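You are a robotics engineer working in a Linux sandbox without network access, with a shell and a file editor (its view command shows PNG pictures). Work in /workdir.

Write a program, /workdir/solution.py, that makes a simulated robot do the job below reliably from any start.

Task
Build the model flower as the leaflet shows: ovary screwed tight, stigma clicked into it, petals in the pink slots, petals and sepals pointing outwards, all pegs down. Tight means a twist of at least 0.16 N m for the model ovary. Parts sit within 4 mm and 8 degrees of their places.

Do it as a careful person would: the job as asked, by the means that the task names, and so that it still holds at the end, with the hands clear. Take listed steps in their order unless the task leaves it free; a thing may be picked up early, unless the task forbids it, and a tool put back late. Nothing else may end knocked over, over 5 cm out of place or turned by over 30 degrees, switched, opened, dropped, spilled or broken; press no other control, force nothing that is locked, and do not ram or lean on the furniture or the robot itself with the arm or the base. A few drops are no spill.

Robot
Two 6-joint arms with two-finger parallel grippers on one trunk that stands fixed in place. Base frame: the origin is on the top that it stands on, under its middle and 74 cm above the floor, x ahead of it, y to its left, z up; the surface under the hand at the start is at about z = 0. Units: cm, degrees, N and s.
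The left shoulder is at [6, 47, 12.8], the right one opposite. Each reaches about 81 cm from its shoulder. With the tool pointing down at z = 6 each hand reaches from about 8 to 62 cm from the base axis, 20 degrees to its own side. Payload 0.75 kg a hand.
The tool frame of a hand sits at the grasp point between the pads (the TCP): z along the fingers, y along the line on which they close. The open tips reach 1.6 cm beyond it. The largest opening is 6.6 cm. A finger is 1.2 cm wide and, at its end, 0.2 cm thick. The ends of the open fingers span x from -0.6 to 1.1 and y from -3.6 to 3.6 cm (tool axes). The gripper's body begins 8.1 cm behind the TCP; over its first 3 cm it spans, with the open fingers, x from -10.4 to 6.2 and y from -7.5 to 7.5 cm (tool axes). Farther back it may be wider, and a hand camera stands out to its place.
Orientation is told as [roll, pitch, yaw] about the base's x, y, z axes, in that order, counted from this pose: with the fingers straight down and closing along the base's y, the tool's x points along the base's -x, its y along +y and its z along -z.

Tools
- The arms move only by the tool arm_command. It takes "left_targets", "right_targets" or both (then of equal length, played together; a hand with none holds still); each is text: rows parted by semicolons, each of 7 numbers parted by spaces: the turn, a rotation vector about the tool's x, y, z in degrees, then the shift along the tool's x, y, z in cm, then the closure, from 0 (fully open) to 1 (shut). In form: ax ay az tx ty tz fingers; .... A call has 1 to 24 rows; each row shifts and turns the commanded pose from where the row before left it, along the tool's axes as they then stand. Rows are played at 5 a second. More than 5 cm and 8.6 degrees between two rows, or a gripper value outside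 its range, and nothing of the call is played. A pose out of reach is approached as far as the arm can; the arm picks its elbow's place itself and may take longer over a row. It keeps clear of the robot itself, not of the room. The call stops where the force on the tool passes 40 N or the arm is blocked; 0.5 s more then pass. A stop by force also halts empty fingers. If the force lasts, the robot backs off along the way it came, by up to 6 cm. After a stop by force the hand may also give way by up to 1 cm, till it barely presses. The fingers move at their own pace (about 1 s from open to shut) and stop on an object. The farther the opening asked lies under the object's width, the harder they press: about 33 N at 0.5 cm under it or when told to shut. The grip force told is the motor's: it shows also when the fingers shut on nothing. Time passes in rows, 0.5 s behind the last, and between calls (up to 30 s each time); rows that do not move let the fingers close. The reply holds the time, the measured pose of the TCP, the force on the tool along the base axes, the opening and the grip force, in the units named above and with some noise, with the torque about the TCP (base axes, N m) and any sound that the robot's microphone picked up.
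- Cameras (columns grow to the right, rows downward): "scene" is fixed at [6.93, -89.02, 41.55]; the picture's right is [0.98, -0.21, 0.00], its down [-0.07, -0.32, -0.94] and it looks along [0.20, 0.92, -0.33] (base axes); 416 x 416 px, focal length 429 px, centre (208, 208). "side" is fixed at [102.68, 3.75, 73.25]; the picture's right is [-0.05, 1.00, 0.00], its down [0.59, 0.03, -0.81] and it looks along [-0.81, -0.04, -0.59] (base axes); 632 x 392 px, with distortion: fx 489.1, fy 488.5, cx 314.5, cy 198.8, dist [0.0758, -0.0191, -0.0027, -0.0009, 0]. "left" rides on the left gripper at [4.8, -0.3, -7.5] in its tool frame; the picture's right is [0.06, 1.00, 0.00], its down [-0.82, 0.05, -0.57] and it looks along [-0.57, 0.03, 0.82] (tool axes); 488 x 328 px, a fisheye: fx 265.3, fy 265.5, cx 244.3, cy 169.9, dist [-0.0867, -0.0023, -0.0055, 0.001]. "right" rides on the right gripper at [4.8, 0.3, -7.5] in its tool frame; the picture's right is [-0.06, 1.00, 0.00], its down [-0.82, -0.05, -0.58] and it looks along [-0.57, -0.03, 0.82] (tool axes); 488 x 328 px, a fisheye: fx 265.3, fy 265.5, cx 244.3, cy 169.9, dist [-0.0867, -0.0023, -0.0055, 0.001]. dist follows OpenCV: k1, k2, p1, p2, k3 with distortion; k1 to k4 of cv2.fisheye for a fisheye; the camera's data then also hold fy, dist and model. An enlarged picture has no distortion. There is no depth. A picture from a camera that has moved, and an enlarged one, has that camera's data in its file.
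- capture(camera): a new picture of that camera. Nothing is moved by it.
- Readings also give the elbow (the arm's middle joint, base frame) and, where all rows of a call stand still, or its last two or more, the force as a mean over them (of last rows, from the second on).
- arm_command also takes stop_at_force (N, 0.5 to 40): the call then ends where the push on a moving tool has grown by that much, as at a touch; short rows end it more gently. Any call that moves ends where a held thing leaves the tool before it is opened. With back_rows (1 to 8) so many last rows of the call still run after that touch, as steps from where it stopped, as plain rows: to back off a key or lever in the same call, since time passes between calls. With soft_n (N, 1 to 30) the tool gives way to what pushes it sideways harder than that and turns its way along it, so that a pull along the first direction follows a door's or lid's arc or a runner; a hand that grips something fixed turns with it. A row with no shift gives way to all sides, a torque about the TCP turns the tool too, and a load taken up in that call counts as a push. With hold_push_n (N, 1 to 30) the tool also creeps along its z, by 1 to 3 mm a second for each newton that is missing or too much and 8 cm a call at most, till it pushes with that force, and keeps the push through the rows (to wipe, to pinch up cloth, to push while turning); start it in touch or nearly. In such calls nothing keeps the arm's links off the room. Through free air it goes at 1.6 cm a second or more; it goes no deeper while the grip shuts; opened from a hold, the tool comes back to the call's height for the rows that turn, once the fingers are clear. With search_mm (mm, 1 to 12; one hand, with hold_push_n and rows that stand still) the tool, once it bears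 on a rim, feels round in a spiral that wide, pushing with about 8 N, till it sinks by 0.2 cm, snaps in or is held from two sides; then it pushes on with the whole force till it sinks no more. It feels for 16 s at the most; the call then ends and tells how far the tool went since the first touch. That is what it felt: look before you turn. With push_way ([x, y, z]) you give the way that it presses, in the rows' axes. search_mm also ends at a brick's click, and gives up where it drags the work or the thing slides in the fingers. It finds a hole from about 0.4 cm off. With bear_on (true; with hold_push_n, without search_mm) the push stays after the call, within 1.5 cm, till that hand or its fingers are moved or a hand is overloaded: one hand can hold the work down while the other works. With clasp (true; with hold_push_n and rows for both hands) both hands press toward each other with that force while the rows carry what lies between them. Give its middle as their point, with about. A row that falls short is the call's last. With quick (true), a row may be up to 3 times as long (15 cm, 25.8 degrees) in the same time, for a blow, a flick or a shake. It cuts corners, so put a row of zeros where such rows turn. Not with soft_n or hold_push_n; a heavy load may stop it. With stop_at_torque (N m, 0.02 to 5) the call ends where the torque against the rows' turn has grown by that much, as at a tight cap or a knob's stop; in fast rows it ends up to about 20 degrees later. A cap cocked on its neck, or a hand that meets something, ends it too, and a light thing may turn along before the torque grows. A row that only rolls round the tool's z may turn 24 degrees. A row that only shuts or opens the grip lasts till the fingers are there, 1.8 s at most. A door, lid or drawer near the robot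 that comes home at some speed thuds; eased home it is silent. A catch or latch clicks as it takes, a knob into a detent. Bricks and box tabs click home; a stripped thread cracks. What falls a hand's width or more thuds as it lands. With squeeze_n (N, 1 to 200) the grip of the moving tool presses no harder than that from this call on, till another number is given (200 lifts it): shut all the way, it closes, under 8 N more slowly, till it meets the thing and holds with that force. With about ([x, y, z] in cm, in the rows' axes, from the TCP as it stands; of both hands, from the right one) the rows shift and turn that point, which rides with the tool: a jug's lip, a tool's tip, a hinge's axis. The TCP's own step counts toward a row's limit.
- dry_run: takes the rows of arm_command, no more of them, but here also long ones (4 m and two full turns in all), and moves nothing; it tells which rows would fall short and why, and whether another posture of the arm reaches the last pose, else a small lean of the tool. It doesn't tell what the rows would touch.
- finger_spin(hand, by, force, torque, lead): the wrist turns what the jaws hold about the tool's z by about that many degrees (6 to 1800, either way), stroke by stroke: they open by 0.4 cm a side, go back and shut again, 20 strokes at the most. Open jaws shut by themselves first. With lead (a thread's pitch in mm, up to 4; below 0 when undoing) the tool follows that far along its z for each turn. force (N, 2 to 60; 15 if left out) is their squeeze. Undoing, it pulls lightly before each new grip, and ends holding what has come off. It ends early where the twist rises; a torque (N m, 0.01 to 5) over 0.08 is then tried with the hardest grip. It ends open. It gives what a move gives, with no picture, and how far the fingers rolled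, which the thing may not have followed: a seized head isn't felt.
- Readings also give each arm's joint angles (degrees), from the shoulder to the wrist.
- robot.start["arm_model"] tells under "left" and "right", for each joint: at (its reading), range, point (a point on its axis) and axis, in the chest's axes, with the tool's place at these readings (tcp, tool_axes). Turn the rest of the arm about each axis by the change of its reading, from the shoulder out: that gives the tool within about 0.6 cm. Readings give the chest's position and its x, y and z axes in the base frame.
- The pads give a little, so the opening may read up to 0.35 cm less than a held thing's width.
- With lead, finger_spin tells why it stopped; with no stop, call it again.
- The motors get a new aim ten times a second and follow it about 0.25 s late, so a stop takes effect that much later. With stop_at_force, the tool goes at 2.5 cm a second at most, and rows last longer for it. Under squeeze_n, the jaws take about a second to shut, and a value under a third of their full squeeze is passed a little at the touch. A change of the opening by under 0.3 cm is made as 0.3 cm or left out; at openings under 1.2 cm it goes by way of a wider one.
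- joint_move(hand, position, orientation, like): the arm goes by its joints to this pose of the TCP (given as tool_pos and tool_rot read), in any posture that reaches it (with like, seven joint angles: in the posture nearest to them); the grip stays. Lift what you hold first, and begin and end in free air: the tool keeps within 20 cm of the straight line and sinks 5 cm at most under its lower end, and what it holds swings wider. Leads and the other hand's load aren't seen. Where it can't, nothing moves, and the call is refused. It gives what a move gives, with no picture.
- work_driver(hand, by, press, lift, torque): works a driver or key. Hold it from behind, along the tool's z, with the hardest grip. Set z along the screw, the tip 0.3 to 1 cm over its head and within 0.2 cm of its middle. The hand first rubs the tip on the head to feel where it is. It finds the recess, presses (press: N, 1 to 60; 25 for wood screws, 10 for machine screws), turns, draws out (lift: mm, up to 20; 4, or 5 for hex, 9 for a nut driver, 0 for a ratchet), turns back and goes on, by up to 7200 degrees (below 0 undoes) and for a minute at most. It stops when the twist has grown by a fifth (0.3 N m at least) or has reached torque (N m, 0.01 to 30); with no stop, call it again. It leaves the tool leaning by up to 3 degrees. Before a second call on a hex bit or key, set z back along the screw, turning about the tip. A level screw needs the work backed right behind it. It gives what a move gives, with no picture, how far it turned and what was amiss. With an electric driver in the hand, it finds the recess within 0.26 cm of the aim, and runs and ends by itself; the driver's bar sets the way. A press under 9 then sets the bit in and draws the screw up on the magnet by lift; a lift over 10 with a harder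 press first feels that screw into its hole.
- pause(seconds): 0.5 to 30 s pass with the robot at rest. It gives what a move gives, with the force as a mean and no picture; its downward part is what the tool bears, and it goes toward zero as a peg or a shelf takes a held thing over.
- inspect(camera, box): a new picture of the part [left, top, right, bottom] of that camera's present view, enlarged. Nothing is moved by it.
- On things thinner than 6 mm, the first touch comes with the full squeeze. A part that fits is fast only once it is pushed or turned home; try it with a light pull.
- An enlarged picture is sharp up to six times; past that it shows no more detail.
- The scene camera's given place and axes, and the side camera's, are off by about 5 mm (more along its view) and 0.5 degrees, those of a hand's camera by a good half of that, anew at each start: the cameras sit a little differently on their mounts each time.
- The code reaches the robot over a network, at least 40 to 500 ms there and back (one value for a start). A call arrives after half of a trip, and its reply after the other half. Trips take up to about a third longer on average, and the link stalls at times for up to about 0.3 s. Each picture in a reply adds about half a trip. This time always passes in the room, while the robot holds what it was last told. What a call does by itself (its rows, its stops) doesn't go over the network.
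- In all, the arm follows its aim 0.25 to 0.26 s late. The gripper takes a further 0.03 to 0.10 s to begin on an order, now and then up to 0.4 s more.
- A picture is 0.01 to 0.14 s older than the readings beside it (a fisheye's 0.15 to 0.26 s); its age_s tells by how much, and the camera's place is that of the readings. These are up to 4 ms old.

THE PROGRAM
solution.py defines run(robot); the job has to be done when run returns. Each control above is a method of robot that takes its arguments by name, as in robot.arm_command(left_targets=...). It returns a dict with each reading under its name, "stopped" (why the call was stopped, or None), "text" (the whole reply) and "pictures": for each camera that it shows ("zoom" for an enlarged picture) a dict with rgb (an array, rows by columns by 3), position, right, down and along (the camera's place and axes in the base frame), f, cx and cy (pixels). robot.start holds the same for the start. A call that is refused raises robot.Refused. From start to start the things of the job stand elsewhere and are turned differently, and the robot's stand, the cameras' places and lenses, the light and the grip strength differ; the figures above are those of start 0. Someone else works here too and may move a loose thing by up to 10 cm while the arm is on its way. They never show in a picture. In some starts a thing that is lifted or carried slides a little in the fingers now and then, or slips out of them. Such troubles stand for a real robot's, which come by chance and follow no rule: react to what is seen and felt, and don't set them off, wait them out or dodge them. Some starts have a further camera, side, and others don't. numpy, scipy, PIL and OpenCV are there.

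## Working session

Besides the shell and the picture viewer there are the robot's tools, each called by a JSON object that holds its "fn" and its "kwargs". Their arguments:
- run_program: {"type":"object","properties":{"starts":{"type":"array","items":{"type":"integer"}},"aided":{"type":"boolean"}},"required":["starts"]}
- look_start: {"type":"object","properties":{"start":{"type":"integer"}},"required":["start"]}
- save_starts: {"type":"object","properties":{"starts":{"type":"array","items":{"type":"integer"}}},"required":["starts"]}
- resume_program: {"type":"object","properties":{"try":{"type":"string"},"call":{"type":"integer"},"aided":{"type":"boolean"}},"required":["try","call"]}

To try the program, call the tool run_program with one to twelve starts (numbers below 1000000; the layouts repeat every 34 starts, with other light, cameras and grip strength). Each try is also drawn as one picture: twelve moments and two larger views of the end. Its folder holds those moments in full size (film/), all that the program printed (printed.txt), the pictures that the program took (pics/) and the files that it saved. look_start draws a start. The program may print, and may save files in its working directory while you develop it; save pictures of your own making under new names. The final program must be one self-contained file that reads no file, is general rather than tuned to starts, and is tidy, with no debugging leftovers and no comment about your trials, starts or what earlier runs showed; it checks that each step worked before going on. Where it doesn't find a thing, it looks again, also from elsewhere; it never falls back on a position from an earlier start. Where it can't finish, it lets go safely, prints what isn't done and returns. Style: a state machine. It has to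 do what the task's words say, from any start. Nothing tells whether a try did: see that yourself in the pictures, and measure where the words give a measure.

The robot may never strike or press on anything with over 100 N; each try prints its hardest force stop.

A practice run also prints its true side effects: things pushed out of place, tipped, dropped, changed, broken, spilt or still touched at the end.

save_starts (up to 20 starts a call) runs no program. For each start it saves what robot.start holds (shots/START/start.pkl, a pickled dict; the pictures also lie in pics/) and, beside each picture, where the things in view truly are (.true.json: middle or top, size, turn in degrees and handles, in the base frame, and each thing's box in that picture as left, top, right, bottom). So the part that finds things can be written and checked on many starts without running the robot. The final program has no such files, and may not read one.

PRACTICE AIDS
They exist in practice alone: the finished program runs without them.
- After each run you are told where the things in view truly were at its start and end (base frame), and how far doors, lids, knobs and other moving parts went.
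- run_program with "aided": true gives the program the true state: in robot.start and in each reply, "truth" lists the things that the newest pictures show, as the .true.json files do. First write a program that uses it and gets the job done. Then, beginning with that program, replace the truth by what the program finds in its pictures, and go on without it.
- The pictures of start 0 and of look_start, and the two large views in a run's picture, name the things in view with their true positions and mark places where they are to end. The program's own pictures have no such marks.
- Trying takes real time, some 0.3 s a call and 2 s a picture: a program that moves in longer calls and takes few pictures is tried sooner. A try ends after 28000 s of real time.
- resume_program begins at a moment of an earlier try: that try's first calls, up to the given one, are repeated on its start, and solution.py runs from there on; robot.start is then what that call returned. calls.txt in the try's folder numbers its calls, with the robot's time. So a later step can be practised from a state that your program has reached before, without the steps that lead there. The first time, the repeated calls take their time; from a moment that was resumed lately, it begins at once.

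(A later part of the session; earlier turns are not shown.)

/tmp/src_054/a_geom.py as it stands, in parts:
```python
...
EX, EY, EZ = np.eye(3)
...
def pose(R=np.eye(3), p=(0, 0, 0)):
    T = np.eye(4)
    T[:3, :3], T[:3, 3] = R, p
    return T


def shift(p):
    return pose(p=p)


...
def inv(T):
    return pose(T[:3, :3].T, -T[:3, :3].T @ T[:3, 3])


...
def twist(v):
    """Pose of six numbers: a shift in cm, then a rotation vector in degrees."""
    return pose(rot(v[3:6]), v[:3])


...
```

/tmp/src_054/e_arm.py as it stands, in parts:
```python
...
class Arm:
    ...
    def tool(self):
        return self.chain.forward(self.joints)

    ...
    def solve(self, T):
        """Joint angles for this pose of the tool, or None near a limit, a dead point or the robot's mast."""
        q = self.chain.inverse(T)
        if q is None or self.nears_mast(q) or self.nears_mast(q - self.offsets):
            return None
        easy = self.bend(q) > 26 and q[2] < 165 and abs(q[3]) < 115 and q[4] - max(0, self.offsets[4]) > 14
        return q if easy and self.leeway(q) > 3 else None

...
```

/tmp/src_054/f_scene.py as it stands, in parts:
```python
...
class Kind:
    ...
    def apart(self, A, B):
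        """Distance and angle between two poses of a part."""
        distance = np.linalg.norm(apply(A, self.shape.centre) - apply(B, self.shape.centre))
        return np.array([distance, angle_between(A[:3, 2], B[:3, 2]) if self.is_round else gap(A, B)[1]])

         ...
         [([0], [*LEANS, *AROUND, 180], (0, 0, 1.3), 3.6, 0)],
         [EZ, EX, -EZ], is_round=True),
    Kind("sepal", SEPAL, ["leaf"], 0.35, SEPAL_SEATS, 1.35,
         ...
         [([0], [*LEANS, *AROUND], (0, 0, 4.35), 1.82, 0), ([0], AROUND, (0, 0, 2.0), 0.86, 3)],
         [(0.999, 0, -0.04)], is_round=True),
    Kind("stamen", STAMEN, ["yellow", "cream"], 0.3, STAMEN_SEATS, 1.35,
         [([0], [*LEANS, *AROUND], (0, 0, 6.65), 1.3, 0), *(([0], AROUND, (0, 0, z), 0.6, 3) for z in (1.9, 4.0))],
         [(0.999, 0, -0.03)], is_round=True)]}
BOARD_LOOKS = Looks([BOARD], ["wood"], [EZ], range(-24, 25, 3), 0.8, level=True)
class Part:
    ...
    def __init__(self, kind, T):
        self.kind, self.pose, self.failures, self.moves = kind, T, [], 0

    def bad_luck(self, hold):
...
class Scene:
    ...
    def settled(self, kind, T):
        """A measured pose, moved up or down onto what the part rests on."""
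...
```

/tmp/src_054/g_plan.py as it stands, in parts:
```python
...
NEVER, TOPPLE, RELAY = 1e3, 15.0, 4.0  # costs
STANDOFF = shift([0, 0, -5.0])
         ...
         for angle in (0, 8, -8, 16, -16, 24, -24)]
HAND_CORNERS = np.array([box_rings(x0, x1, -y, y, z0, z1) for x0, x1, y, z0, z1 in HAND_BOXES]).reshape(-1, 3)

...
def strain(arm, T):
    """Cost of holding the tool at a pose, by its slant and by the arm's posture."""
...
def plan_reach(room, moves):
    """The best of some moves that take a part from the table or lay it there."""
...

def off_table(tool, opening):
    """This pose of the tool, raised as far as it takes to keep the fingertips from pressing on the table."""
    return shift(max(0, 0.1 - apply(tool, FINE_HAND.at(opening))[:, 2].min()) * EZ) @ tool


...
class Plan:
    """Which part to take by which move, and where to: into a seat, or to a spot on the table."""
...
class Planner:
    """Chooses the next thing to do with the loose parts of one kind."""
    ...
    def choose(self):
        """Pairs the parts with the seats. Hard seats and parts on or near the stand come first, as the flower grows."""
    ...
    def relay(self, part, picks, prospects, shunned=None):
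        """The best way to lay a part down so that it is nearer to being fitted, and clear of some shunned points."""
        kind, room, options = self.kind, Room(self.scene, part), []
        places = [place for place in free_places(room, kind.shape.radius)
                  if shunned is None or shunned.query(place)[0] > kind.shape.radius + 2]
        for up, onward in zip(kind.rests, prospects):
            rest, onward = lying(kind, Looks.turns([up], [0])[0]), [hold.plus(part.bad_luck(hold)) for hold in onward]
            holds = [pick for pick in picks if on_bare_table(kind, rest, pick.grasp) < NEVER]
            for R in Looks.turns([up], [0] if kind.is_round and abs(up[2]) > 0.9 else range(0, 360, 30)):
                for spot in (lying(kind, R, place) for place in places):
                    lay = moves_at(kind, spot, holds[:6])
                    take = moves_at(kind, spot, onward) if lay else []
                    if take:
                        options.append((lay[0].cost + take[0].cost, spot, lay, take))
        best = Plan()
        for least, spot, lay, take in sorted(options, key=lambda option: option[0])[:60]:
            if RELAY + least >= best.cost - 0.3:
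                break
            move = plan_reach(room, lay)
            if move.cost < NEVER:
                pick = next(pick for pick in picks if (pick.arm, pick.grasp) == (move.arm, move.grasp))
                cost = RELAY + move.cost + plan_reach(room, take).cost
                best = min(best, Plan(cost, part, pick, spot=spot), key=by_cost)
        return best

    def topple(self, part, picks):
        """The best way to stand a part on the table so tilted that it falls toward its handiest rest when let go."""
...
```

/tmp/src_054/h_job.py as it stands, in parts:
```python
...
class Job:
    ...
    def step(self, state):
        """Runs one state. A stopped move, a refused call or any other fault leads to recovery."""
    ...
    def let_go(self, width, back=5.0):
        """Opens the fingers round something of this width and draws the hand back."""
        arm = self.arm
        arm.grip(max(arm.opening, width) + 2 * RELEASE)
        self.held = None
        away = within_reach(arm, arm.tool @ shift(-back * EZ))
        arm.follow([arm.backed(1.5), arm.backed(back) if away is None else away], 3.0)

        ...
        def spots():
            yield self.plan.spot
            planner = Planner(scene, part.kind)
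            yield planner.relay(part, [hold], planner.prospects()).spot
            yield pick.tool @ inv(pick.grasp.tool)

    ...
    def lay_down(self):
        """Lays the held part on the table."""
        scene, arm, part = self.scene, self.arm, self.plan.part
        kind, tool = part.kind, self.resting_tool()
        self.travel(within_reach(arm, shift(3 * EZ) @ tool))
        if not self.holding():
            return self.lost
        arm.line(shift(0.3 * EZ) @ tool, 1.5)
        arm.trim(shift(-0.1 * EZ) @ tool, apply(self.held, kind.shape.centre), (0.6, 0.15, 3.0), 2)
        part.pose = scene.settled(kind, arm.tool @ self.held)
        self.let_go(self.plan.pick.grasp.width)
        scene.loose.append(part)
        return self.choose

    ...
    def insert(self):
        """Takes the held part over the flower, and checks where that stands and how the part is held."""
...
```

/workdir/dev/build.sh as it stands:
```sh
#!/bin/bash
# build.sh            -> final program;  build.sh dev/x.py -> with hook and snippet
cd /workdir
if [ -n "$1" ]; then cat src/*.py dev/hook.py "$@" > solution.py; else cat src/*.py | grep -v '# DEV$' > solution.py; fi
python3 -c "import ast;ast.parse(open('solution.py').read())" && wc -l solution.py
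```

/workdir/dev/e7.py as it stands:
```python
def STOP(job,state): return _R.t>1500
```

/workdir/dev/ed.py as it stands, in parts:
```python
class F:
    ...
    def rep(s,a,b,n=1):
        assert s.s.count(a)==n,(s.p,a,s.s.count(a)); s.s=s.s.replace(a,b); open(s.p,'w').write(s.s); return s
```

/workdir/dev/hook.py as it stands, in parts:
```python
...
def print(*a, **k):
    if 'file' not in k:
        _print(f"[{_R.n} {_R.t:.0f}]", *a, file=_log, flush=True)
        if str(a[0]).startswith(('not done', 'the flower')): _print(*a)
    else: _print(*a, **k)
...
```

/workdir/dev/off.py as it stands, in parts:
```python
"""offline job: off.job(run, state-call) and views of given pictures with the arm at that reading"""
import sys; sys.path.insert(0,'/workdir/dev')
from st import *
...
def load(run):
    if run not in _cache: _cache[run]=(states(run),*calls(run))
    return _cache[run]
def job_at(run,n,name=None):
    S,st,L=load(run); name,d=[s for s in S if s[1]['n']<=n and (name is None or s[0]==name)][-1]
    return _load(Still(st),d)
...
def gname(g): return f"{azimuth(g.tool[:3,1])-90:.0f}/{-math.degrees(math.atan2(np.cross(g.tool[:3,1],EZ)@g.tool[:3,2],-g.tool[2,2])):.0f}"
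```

```bash
cd /workdir; grep -n "def turns" -A12 src/d_vision.py; grep -n "def frame" -A10 src/a_geom.py; cat src/c_parts.py; cat dev/ed.py; cat /tmp/t19_new.txt | cut -c1-220; cat dev/hook.py | sed -n 1,80p
```

```text
307:    def turns(ups, yaws):
308-        return np.array([rot_z(yaw) @ frame(up, EX + 0.01 * EY)[:3, :3].T for up in ups for yaw in yaws])
309-
310-
311-class Search:
312-    """Finds things of one kind that the views show and that are not among the known posed shapes.
313-
314-    oddness: gives for a pose how much less its fit is to be trusted.
315-    """
316-
317-    def __init__(self, looks, views, known, oddness=lambda T: 0):
318-        self.looks, self.views, self.known, self.oddness = looks, views, list(known), oddness
319-        self.evidence = [{tint: view.evidence(tint) for tint in looks.patches} for view in views]
90:def frame(z, x, p=(0, 0, 0)):
91-    """Pose with this z axis and with its x axis as near to x as can be."""
92-    z = unit(z)
93-    x = unit(np.asarray(x, float) - z * (z @ x))
94-    return pose(np.column_stack([x, np.cross(z, x), z]), p)
95-
96-
97-def heading(deg):
98-    return np.array([math.cos(math.radians(deg)), math.sin(math.radians(deg)), 0.0])
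99-
100-


# ---------------------------------------------------------------- the things of the job

BLOCK = square_rings([(0, 0.8, 0.7), (1.8, 0.8, 0.7), (2.0, 0.6, 0.5)])
PEG = square_rings([(-1.35, 0.38, 0.23), (-1.18, 0.5, 0.35), (0.1, 0.5, 0.35)])
SEPAL_BLADE = blade_rings([
    (0.6, 0.35, 0.63, 0.06), (1.2, 0.36, 1.06, 0.19), (1.9, 0.39, 1.38, 0.32), (2.6, 0.44, 1.54, 0.40),
    (3.3, 0.49, 1.51, 0.38), (4.0, 0.55, 1.30, 0.28), (4.7, 0.62, 0.93, 0.14), (5.3, 0.68, 0.53, 0.04),
    (5.86, 0.74, 0.13, 0)], 0.3)
PETAL_BLADE = blade_rings([
    (0.6, 1.05, 0.61, 0), (1.5, 1.23, 1.42, 0.07), (2.5, 1.53, 2.09, 0.19), (3.5, 1.91, 2.64, 0.32),
    (4.5, 2.35, 3.02, 0.41), (5.4, 2.75, 3.14, 0.43), (6.3, 3.12, 2.90, 0.36), (7.0, 3.35, 2.32, 0.23),
    (7.6, 3.5, 1.39, 0.09), (8.0, 3.56, 0.72, 0.01), (8.48, 3.59, 0.04, 0)], 0.3)
SEPAL = Shape([(BLOCK, "leaf"), (PEG, "leaf"), (SEPAL_BLADE, "leaf")])
PETAL = Shape([(BLOCK, "pink"), (PEG, "pink"), (PETAL_BLADE, "pink")])
OVARY = Shape([(round_rings([(0, 1.8), (2.1, 1.8), (2.89, 1.31), (2.9, 0.86), (4.3, 0.86)]), "lime")])
STIGMA = Shape([
    (round_rings([(-1.15, 0.17), (-1.03, 0.255), (0, 0.255), (0, 0.75), (0.05, 0.75), (0.88, 0.43), (3.5, 0.43)], 14),
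     "lime"),
    (round_rings([(3.48, 0.54), (3.76, 0.91), (4.69, 0.91), (4.97, 0.66)], 14), "orange")])
STAMEN = Shape([
    (round_rings([(-1.35, 0.15), (-1.2, 0.25), (0, 0.25), (0, 0.51), (0.39, 0.51), (0.96, 0.3), (5.42, 0.3)], 14),
     "cream"),
    (round_rings([(5.4, 0.43), (5.61, 0.65), (7.13, 0.65), (7.38, 0.42)], 14), "yellow")])

DISC_LEVEL = 11.2
BOARD_LEVEL = 1.8
SPOKES = [turn([0, 0, 72 * k]) for k in range(5)]
STAMEN_SEATS = [spoke @ shift([3.35, 0, 0]) for spoke in SPOKES]
SEPAL_SEATS = [spoke @ shift([5.7, 0, 0]) for spoke in SPOKES]
PETAL_SEATS = [spoke @ turn([0, 0, 36]) @ shift([5.075, 0, 0]) for spoke in SPOKES]
MARKS = Shape([(apply(seat, round_rings([(0, 0.7), (0.004, 0.7)], 14)), "yellow") for seat in STAMEN_SEATS]
              + [(apply(seat, square_rings([(0, 0.97, 0.817), (0.004, 0.97, 0.817)])), "pink")
                 for seat in PETAL_SEATS])
DISC = Shape([(round_rings([(-2, 7.1), (0, 7.1)], 48), "green")])
FOOT = Shape([(round_rings([(-DISC_LEVEL, 7.5), (-9, 7.5), (-9, 1.2), (-2, 1.2)], 24), "green")])
BOARD = Shape([(square_rings([(-BOARD_LEVEL, 11.5, 13), (0, 11.5, 13)]), "wood")])
LEAFLET_TILT = turn([0, 31, 0])
LEAFLET = Shape([([apply(LEAFLET_TILT, [(0, y, 0), (0.3, y, 0), (0.3, y, 29.7), (0, y, 29.7)])
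                   for y in np.linspace(-21.1, 21.1, 8)], "paper")])

# Cross sections of a finger in the tool's axes: z, least x, most x, inner y and outer y, from half the opening.
FINGER = np.array([(-8.1, -2.5, 2.9, 0.8, 2.6), (-7.0, -2.5, 2.9, 0.8, 2.6), (-5.6, -2.66, 2.9, 0.79, 2.6),
                   (-4.2, -2.36, 1.97, 0.61, 2.64), (-1.5, -1.33, 1.42, 0.31, 1.51), (1.6, -0.15, 0.85, 0, 0.13)])
FINGERS = {side: Shape([([[(x1, side * yi, z), (x0, side * yi, z), (x0, side * yo, z), (x1, side * yo, z)]
                          for z, x0, x1, yi, yo in FINGER[1:]], "dark")]) for side in (1, -1)}
TIP = np.array([0.35, 0, 1.6])
# Boxes round the rail, the camera, the housing and the wrist: least x, most x, half y, least z, most z.
HAND_BOXES = np.array([(-2.8, 2.9, 7.5, -11.2, -8.1), (2.5, 6.4, 1.5, -11, -7.0), (-11.5, -2.5, 3.7, -15.5, -8.1),
                       (-3.8, 3.8, 4.0, -25, -11)])


def fingers_at(tool, opening):
    return [(shape, tool @ shift([0, side * opening / 2, 0])) for side, shape in FINGERS.items()]
class F:
    def __init__(s,p): s.p='/workdir/'+p; s.s=open(s.p).read()
    def rep(s,a,b,n=1):
        assert s.s.count(a)==n,(s.p,a,s.s.count(a)); s.s=s.s.replace(a,b); open(s.p,'w').write(s.s); return s
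0 [62, 54] | ova l0/-60:2.7 | pet l0/-30:3.5 l-180/10:4.5R l-180/20:5.0R | sti r0/-105:9.2R (14s)
1 [55, 56] | ova l0/-105:7.1R | sep r90/40:4.1 r0/-40:5.3 r-90/50:5.0 (13s)
2 [51, 53] | sep r-90/-50:2.8 | sti r0/50:14.6 (14s)
3 [48, 59] | ova l0/50:5.5 | sep r90/50:4.9 | sta r0/50:3.1 r0/-60:11.5R l0/50:3.9 (14s)
4 [56, 52] | ova l0/90:6.9R (13s)
5 [53, 52] | ova l0/50:2.9 (12s)
6 [54, 50] | sep r-90/105:14.0R r-90/50:5.6 r90/120:14.3R r90/40:6.2 (16s)
7 [54, 49] | ova l0/50:4.5 (13s)
8 [57, 53] | pet l0/-30:4.3 (12s)
9 [58, 54] | ova l0/-90:7.5R | pet l0/-30:2.7 | sti r0/105:7.6R (13s)
10 [52, 52] (12s)
11 [51, 54] (12s)
12 [52, 51] (12s)
13 [50, 54] | ova l0/105:7.2R | pet l0/-0:3.9 (14s)
14 [55, 55] (13s)
15 [55, 49] (14s)
16 [46, 58] | ova l0/-60:4.7 | sti r0/50:2.9 | sta r0/50:5.1 r0/40:4.2 (11s)
17 [54, 54] | ova l0/50:2.6 (11s)
18 [56, 53] | pet l0/-40:4.4 (11s)
19 [54, 55] | sep r90/-40:6.3 | sti r0/50:4.5 (16s)
20 [56, 55] | pet l0/-0:4.0 (13s)
21 [51, 50] (14s)
22 [48, 56] | ova l0/-60:3.3 (12s)
23 [59, 53] | ova l0/-90:6.9R | pet l-180/10:4.5R (12s)
24 [50, 53] | ova l0/-60:4.5 | pet l0/-60:7.3R | sti r0/90:7.3R (14s)
25 [50, 59] | sta r0/50:2.6 r0/-60:11.7R l0/50:4.1 (11s)
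26 [49, 53] | ova l0/-105:7.3R | sep r-90/-30:5.6 r-90/90:11.1R r-90/50:5.5 (15s)
27 [57, 55] (13s)
28 [52, 54] | sep r-90/160:18.9R r90/-140:13.6R r-90/50:5.5 (15s)
29 [56, 51] (12s)
30 [53, 53] (12s)
31 [56, 52] | ova l0/50:3.8 | sti r0/120:18.7R r0/90:7.3R (18s)
32 [62, 49] | sep r90/-30:3.3 | pet l0/-40:6.4 l0/-30:4.0 (13s)
33 [50, 61] | ova l0/90:6.9R | sti r0/120:8.2R | sta r0/50:3.7 r0/50:2.5 r0/50:11.4R l0/50:3.9 (14s)


# ---- development hook (not part of the final program)
import glob, pickle as _pickle, time as _time, base64 as _b64, traceback as _tb
np.set_printoptions(precision=2, suppress=True, linewidth=170)
_log = open('log.txt', 'w')
def L(*a):
    print(f"[{_R.n} {_R.t:.0f}]", *[round(float(x), 2) if isinstance(x, (float, np.floating)) else x for x in a], file=_log, flush=True)
EXPOSE = {}
def _expose(o, camera=None):
    for name, p in o.get('pictures', {}).items():
        g = EXPOSE.get(camera if name == 'zoom' else name)
        if g:
            rng = np.random.default_rng(1); x = p['rgb'].astype(np.float32); soft = cv2.GaussianBlur(x, (0, 0), 1.0)
            x = np.minimum((cv2.medianBlur(p['rgb'], 3) * .5 + .5 * x) * g, 255) + rng.normal(0, 2 if g > 1 else 2.5, x.shape)
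            p['rgb'] = np.clip(x, 0, 255).astype(np.uint8)
    return o
class Rec:
    def __init__(s, robot):
        global _R; _R = s
        s._r = robot; s.start = _expose(robot.start); s.Refused = robot.Refused; s.truth = robot.start.get('truth')
        s._f = open('calls.pkl', 'wb'); _pickle.dump(robot.start, s._f); s.t = 0; s.n = 0; s.npic = 0
    def __getattr__(s, name):
        def call(**kw):
            s.n += 1
            try: o = _expose(getattr(s._r, name)(**kw), kw.get('camera'))
            except s.Refused as e:
                _pickle.dump((name, kw, str(e)), s._f); s._f.flush(); raise
            _pickle.dump((name, kw, o), s._f); s._f.flush(); s.t = o.get('t', s.t); s.truth = o.get('truth', s.truth)
            s.npic += name in ('capture', 'inspect')
            txt = o.get('text', '')
            for line in txt.splitlines():
                if 'sound' in line.lower() or 'heard' in line.lower(): L('SOUND', line)
            if o.get('stopped'): L('STOPPED', o['stopped'])
            return o
        return call
def _overlay(v, things, others=(), text=''):
    im = np.clip(v.image, 0, 255).astype(np.uint8)[..., ::-1].copy(); hid = v.triangles([*others, *v.blockers])
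    for S, T in things:
        o = Outline(v, S, T, hid, 240, True)
        if len(o.spots) < 3: continue
        d, c = find_edges(v, o.spots, o.normals, o.tints, 2, o.outer)
        for s, cc, ou in zip(o.spots, c, o.outer):
            cv2.circle(im, tuple(np.round(s * 4).astype(int).tolist()), 3, ((255, 255, 255) if cc > .08 else (0, 0, 255)) if ou else (255, 200, 0), -1, cv2.LINE_AA, 2)
    cv2.putText(im, text, (4, 16), 0, .5, (0, 255, 255)); return im
_last = {}
_Fit_init = Fit.__init__
def _fit_init(s, shapes, guess, views, reach, doubt=(1, 1, 1, 20, 20, 20), others=(), riders=(), *a, **k):
    _Fit_init(s, shapes, guess, views, reach, doubt, others, riders, *a, **k); _last['fits'] = _last.get('fits', [])[-40:] + [(s, guess, others, list(views[0].blockers) if views else [])]
Fit.__init__ = _fit_init
def _sight(name):
    f = getattr(Job, name)
    def g(s, *a, **k):
        _last['fits'] = []; o = f(s, *a, **k)
        if _last['fits']:
            fit, guess, others, blockers = max(_last['fits'], key=lambda x: x[0].trust(*(MARKS.tints if name == 'sight_stand' else x[0].shapes[0].tints[:1]))); v = fit.views[0]
            L('   ', name, *([a[0].kind.name, o] if name == 'sight_fitted' else [] if name == 'sight_part' else [o]), 'pic', _R.npic, f'q {fit.quality:.2f} t {fit.trust(*(MARKS.tints if name == "sight_stand" else fit.shapes[0].tints[:1])):.2f} seen {fit.seen:.2f} n{len(_last["fits"])}', untwist(inv(_last['fits'][0][1] @ fit.pivot) @ fit.pose @ fit.pivot))
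            keep = v.blockers; v.blockers = blockers
            cv2.imwrite(f'o{_R.npic:03d}_{name[6:]}{len(glob.glob("o%03d_%s*" % (_R.npic, name[6:]))) or ""}.jpg', _overlay(v, [(S, fit.pose) for S in fit.shapes], [*others, *((S, fit.pose @ T) for S, T in fit.riders)], f'{_R.npic} {name} {fit.quality:.2f}')); v.blockers = keep
        return o
    setattr(Job, name, g)
for _n in dir(Job):
    if _n.startswith('sight_'): _sight(_n)
_trim = Arm.trim
def _trim2(s, T, point, bounds, *a, **k):
    n = _R.n; e = s.miss(s.joints, T, point); o = _trim(s, T, point, bounds, *a, **k)
    L('    trim', _R.n - n, o, e, '->', s.miss(s.joints, T, point)); return o
Arm.trim = _trim2
def _gname(g): return f"{azimuth(g.tool[:3,1])-90:.0f}/{angle_between(g.tool[:3,2],-EZ):.0f}"
REGAIN = False
def _dump(job):
    K = lambda p: (p.kind.name, p.pose, [(f.arm.hand, p.kind.grasps.index(f.grasp)) for f in p.failures], p.moves)
    d = dict(arms={a.hand: {k: v for k, v in a.__dict__.items() if k not in ('robot', 'reply', 'lens')} for a in job.arms}, lens={a.hand: {k: (v if k != 'rgb' else v.shape) for k, v in a.lens.items()} for a in job.arms},
             scene=(job.scene.stand, job.scene.leaflet, job.scene.boards, [K(p) for p in job.scene.loose], [K(p) for p in job.scene.fitted]),
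             job={k: v for k, v in job.__dict__.items() if k not in ('robot', 'arms', 'scene', 'arm', 'parked', 'plan', 'visits', 'abandoned')}, arm=job.arm.hand, parked=[a.hand for a in job.parked], n=_R.n)
    for a in d['arms'].values(): a['chain'] = dict(a['chain'].__dict__)
    p = job.plan
    d['plan'] = p and (K(p.part), p.pick.arm.hand, p.part.kind.grasps.index(p.pick.grasp), p.pick.tool, None if p.seat is None else [s is p.seat for s in p.part.kind.seats].index(True), p.spot, p.place)
    return d
def _load(robot, d):
```

```bash
cd /workdir; cat > /tmp/e.py <<'EOF'
import sys; sys.path.insert(0,'/workdir/dev')
from ed import F
f=F('src/f_scene.py')
f.rep("[EZ, EX, -EZ], is_round=True)","[EZ, (0.998, 0, -0.054), -EZ], is_round=True)")
f.rep("[(0.999, 0, -0.04)], is_round=True)","[(0.999, 0, 0.035)], is_round=True)")
f.rep("[(0.999, 0, -0.03)], is_round=True)","[(0.999, 0, 0.024)], is_round=True)")
f.rep("""        self.kind, self.pose, self.failures, self.moves = kind, T, [], 0
""","""        self.kind, self.pose, self.moves = kind, T, 0
        self.failures, self.spots = [], []  # the holds that have failed on it, and where it has been laid down
""")
g=F('src/g_plan.py')
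g.rep('''HAND_CORNERS = np''','''JOLTS = [twist(sign * step) for step in np.diag([1.0, 1.0, 0, 2, 2, 6]) if step.any() for sign in (1, -1)]
HAND_CORNERS = np''')
g.rep('''def off_table(tool, opening):''','''def frailty(move):
    """Cost of counting on a move that is out of reach if its part comes to lie a little otherwise."""
    at = shift(move.tool[:3, 3])
    tools = [at @ jolt @ inv(at) @ move.tool for jolt in JOLTS]
    return 0.7 * sum(strain(move.arm, T) >= NEVER or move.arm.solve(T @ STANDOFF) is None for T in tools)


def off_table(tool, opening):''')
g.rep('''                    if take:
                        options.append((lay[0].cost + take[0].cost, spot, lay, take))
        best = Plan()
        for least, spot, lay, take in sorted(options, key=lambda option: option[0])[:60]:
            if RELAY + least >= best.cost - 0.3:
                break
            move = plan_reach(room, lay)
            if move.cost < NEVER:
                pick = next(pick for pick in picks if (pick.arm, pick.grasp) == (move.arm, move.grasp))
                cost = RELAY + move.cost + plan_reach(room, take).cost
                best = min(best, Plan(cost, part, pick, spot=spot), key=by_cost)
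        return best
''','''                    if take:
                        base = RELAY + 3 * sum(kind.apart(spot, former)[0] < 4 for former in part.spots)
                        options.append((base + lay[0].cost + take[0].cost, base, spot, lay, take))
        best = Plan()
        for least, base, spot, lay, take in sorted(options, key=lambda option: option[0])[:60]:
            if least >= best.cost - 0.3:
                break
            move = plan_reach(room, lay)
            then = plan_reach(room, take) if move.cost < NEVER else move
            if then.cost < NEVER:
                pick = next(pick for pick in picks if (pick.arm, pick.grasp) == (move.arm, move.grasp))
                best = min(best, Plan(base + move.cost + then.cost + frailty(then), part, pick, spot=spot), key=by_cost)
        return best
''')
h=F('src/h_job.py')
h.rep('''        part.pose = scene.settled(kind, arm.tool @ self.held)
        self.let_go(self.plan.pick.grasp.width)
''','''        part.pose = scene.settled(kind, arm.tool @ self.held)
        part.spots.append(part.pose)
        self.let_go(self.plan.pick.grasp.width)
''')
EOF
python3 /tmp/e.py; dev/build.sh dev/e7.py; cat dev/common.py | head -30; cat > dev/t100.py <<'EOF'
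from off import *
run='054_start4733'
S=load(run)[0]
for name,d in S:
    if name!='choose': continue
    job=job_at(run,d['n'],'choose'); sc=job.scene
    ps=[p for p in sc.loose if p.kind.name=='ovary']
    if not ps: break
    part=ps[0]; K=part.kind
    t=time.time(); pl=Planner(sc,K).choose()
    print(d['n'],part.pose[:3,3].round(1),part.pose[:3,2].round(2),'->',pl and (pl.pick.arm.hand,gname(pl.pick.grasp),round(pl.cost,1),None if pl.spot is None else (pl.spot[:3,3].round(1),pl.spot[:3,2].round(2))),round(time.time()-t,1))
    if d['n']>130: break
EOF
python3 dev/t100.py
```

```text
2361 solution.py
import sys,os,pickle,glob,json,time
sys.path.insert(0,'/workdir/dev')
from mont import mont
for _f in sorted(glob.glob('/workdir/src/*.py')): exec(compile(open(_f).read(),_f,'exec'))
np.set_printoptions(precision=3,suppress=True,linewidth=170)
DOWN=np.diag([-1.,1,-1])
def campose(p): 
    U,_,V=np.linalg.svd(np.column_stack([p['right'],p['down'],p['along']])); return pose(U@V,p['position'])
def toolcam(st,h):
    m=st['arm_model'][h]; U,_,V=np.linalg.svd(np.array(m['tool_axes']).T)
    return inv(pose(U@V,np.array(m['tcp'])+st['chest position']))@campose(st['pictures'][h])
def save(name,rgb): cv2.imwrite('/workdir/view/'+name+'.png',np.ascontiguousarray(rgb[...,::-1]))
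def calls(run):
    f=open(f'/workdir/runs/{run}/calls.pkl','rb'); st=pickle.load(f); L=[]
    while True:
        try: L.append(pickle.load(f))
        except EOFError: return st,L
class Still:
    def __init__(s,st): s.start=st
def shots(run):
    """yield (arm, call name, picture) with the arm at its state"""
    st,L=calls(run); A={h:Arm(Still(st),h) for h in HANDS}
    for n,kw,o in L:
        if n in('capture','inspect'):
            p=list(o['pictures'].values())[0]; yield A[kw['camera']],n,(p if n=='inspect' else straightened(p)),st
        elif isinstance(o,dict) and 'left_tool_pos' in o:
            for a in A.values(): a.note(o)
def overlay(v,things,others=(),text='',crop=None):
    im=np.clip(v.image,0,255).astype(np.uint8)[...,::-1].copy(); hid=v.triangles([*others,*v.blockers]); P=[]
    for S,T in things:
52 [43.  17.1  4. ] [-0.83  0.56 -0.04] -> ('left', '0/50', np.float64(4.4), None) 0.1
55 [43.1 17.   3.7] [-0.82  0.57 -0.06] -> ('left', '0/90', np.float64(7.2), (array([ 8.4, 12.5,  1.9]), array([ 0.94, -0.33, -0.05]))) 0.5
68 [21.4 12.8  1.8] [-0.87 -0.5   0.  ] -> ('right', '0/50', np.float64(1.9), None) 0.2
71 [21.4 12.7  1.9] [-0.86 -0.51 -0.06] -> ('left', '0/90', np.float64(7.2), (array([ 8.4, 12.5,  1.9]), array([ 0.94, -0.33, -0.05]))) 0.6
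85 [21.4 12.9  1.8] [-0.87 -0.5   0.  ] -> ('right', '0/50', np.float64(1.9), None) 0.2
88 [21.6 12.5  1.9] [-0.85 -0.52 -0.06] -> ('left', '0/90', np.float64(7.2), (array([ 8.4, 12.5,  1.9]), array([ 0.94, -0.33, -0.05]))) 0.6
102 [21.4 12.9  1.8] [-0.87 -0.5  -0.  ] -> ('right', '0/50', np.float64(1.9), None) 0.2
105 [21.4 12.8  1.9] [-0.86 -0.51 -0.06] -> ('left', '0/90', np.float64(7.2), (array([ 8.4, 12.5,  1.9]), array([ 0.94, -0.33, -0.05]))) 0.7
119 [21.4 12.8  1.8] [-0.86 -0.5   0.  ] -> ('right', '0/50', np.float64(1.9), None) 0.2
130 [21.3 12.9  2. ] [-0.86 -0.51 -0.03] -> ('left', '0/90', np.float64(7.2), (array([ 8.4, 12.5,  1.9]), array([ 0.94, -0.33, -0.05]))) 0.6
143 [21.5 12.8  1.8] [-0.87 -0.5  -0.  ] -> ('right', '0/50', np.float64(1.9), None) 0.2
```

```bash
cd /workdir; python3 dev/t19.py > /tmp/t19_b.txt 2>&1; cut -c1-200 /tmp/t19_b.txt
```

```text
0 [62, 54] | ova l0/-60:2.7 | pet l0/-30:3.5 l-180/10:4.5R l-180/20:5.0R | sti r0/-105:9.0R (14s)
1 [55, 56] | ova l0/-90:7.4R | sep r90/40:4.1 r0/-40:5.3 r-90/50:5.0 (12s)
2 [51, 53] | sep r-90/-50:2.8 | sti r0/50:14.6 (13s)
3 [48, 59] | ova l0/50:5.5 | sep r90/50:4.9 | sta r0/50:3.1 r0/50:10.8R l0/50:3.6 (14s)
4 [56, 52] | ova l0/90:7.0R (12s)
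5 [53, 52] | ova l0/50:2.9 (12s)
6 [54, 50] | sep r-90/105:14.0R r-90/50:5.6 r90/120:14.8R r90/50:6.7 (16s)
7 [54, 49] | ova l0/50:4.5 (12s)
8 [57, 53] | pet l0/-30:4.3 (10s)
9 [58, 54] | ova l0/90:7.3R | pet l0/-30:2.7 | sti r0/105:7.4R (11s)
10 [52, 52] (11s)
11 [51, 54] (11s)
12 [52, 51] (11s)
13 [50, 54] | ova l0/105:7.2R | pet l0/-0:3.9 (13s)
14 [55, 55] (11s)
15 [55, 49] (12s)
16 [46, 58] | ova l0/-60:4.7 | sti r0/50:2.9 | sta r0/50:5.1 r0/40:4.2 (10s)
17 [54, 54] | ova l0/50:2.6 (10s)
18 [56, 53] | pet l0/-40:4.4 (10s)
19 [54, 55] | sep r90/-40:6.3 | sti r0/50:4.5 (16s)
20 [56, 55] | pet l0/-0:4.0 (12s)
21 [51, 50] (14s)
22 [48, 56] | ova l0/-60:3.3 (12s)
23 [59, 53] | ova l0/-90:7.0R | pet l-180/10:4.5R (12s)
24 [50, 53] | ova l0/-60:4.5 | pet l0/-60:7.3R | sti r0/90:7.1R (14s)
25 [50, 59] | sta r0/50:2.6 r0/-60:10.9R l0/50:3.6 (12s)
26 [49, 53] | ova l0/75:7.4R | sep r-90/-30:5.6 r-90/90:11.1R r-90/50:5.5 (14s)
27 [57, 55] (12s)
28 [52, 54] | sep r-90/160:18.9R r90/-140:13.6R r-90/50:5.5 (14s)
29 [56, 51] (12s)
30 [53, 53] (12s)
31 [56, 52] | ova l0/50:3.8 | sti r0/120:19.0R r0/90:7.1R (18s)
32 [62, 49] | sep r90/-30:3.3 | pet l0/-40:6.4 l0/-30:4.0 (12s)
33 [50, 61] | ova l0/90:7.0R | sti r0/120:8.1R | sta r0/50:3.7 r0/50:2.5 r0/50:10.8R l0/50:3.6 (12s)
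```

```bash
cd /workdir; rm -rf /tmp/src_055; cp -r src /tmp/src_055; dev/build.sh dev/e7.py; cat dev/odd.sh; cat dev/lg.sh
```

```text
2361 solution.py
#!/bin/bash
# only the unusual lines of the compact log
for r in "$@"; do echo "== $r"; /workdir/dev/lg.sh $r 400 | sed 's/  */ /g' | grep -v "^$" | grep -vE "CA IN AL SE \{ [a-z]+ seated -?0\.[0-3][0-9]?\} VE CH $|CALIB|torque grew|END|SOUND heard: snap|\] PRESS $|TIGHTEN CH" | sed 's/Counter//; s/array//g' | cut -c1-230; done
#!/bin/bash
# compact log: one line per part
grep -v "trim\|sight_\|opening\|twist\|push \[" /workdir/runs/$1/log.txt | awk '{ if ($3 ~ /^(CHOOSE|CARRY|INSERT|ALIGN|SEAT|VERIFY|SCREW|LAY_DOWN|WITHDRAW)$/) printf "%s ", substr($3,1,2); else if ($3=="FETCH"||$3 ~ /^[A-Z_]+$/) printf "\n%s ", $0; else { $1="";$2=""; printf "{%s} ", $0 } } END {print ""}' | cut -c1-${2:-330}
```

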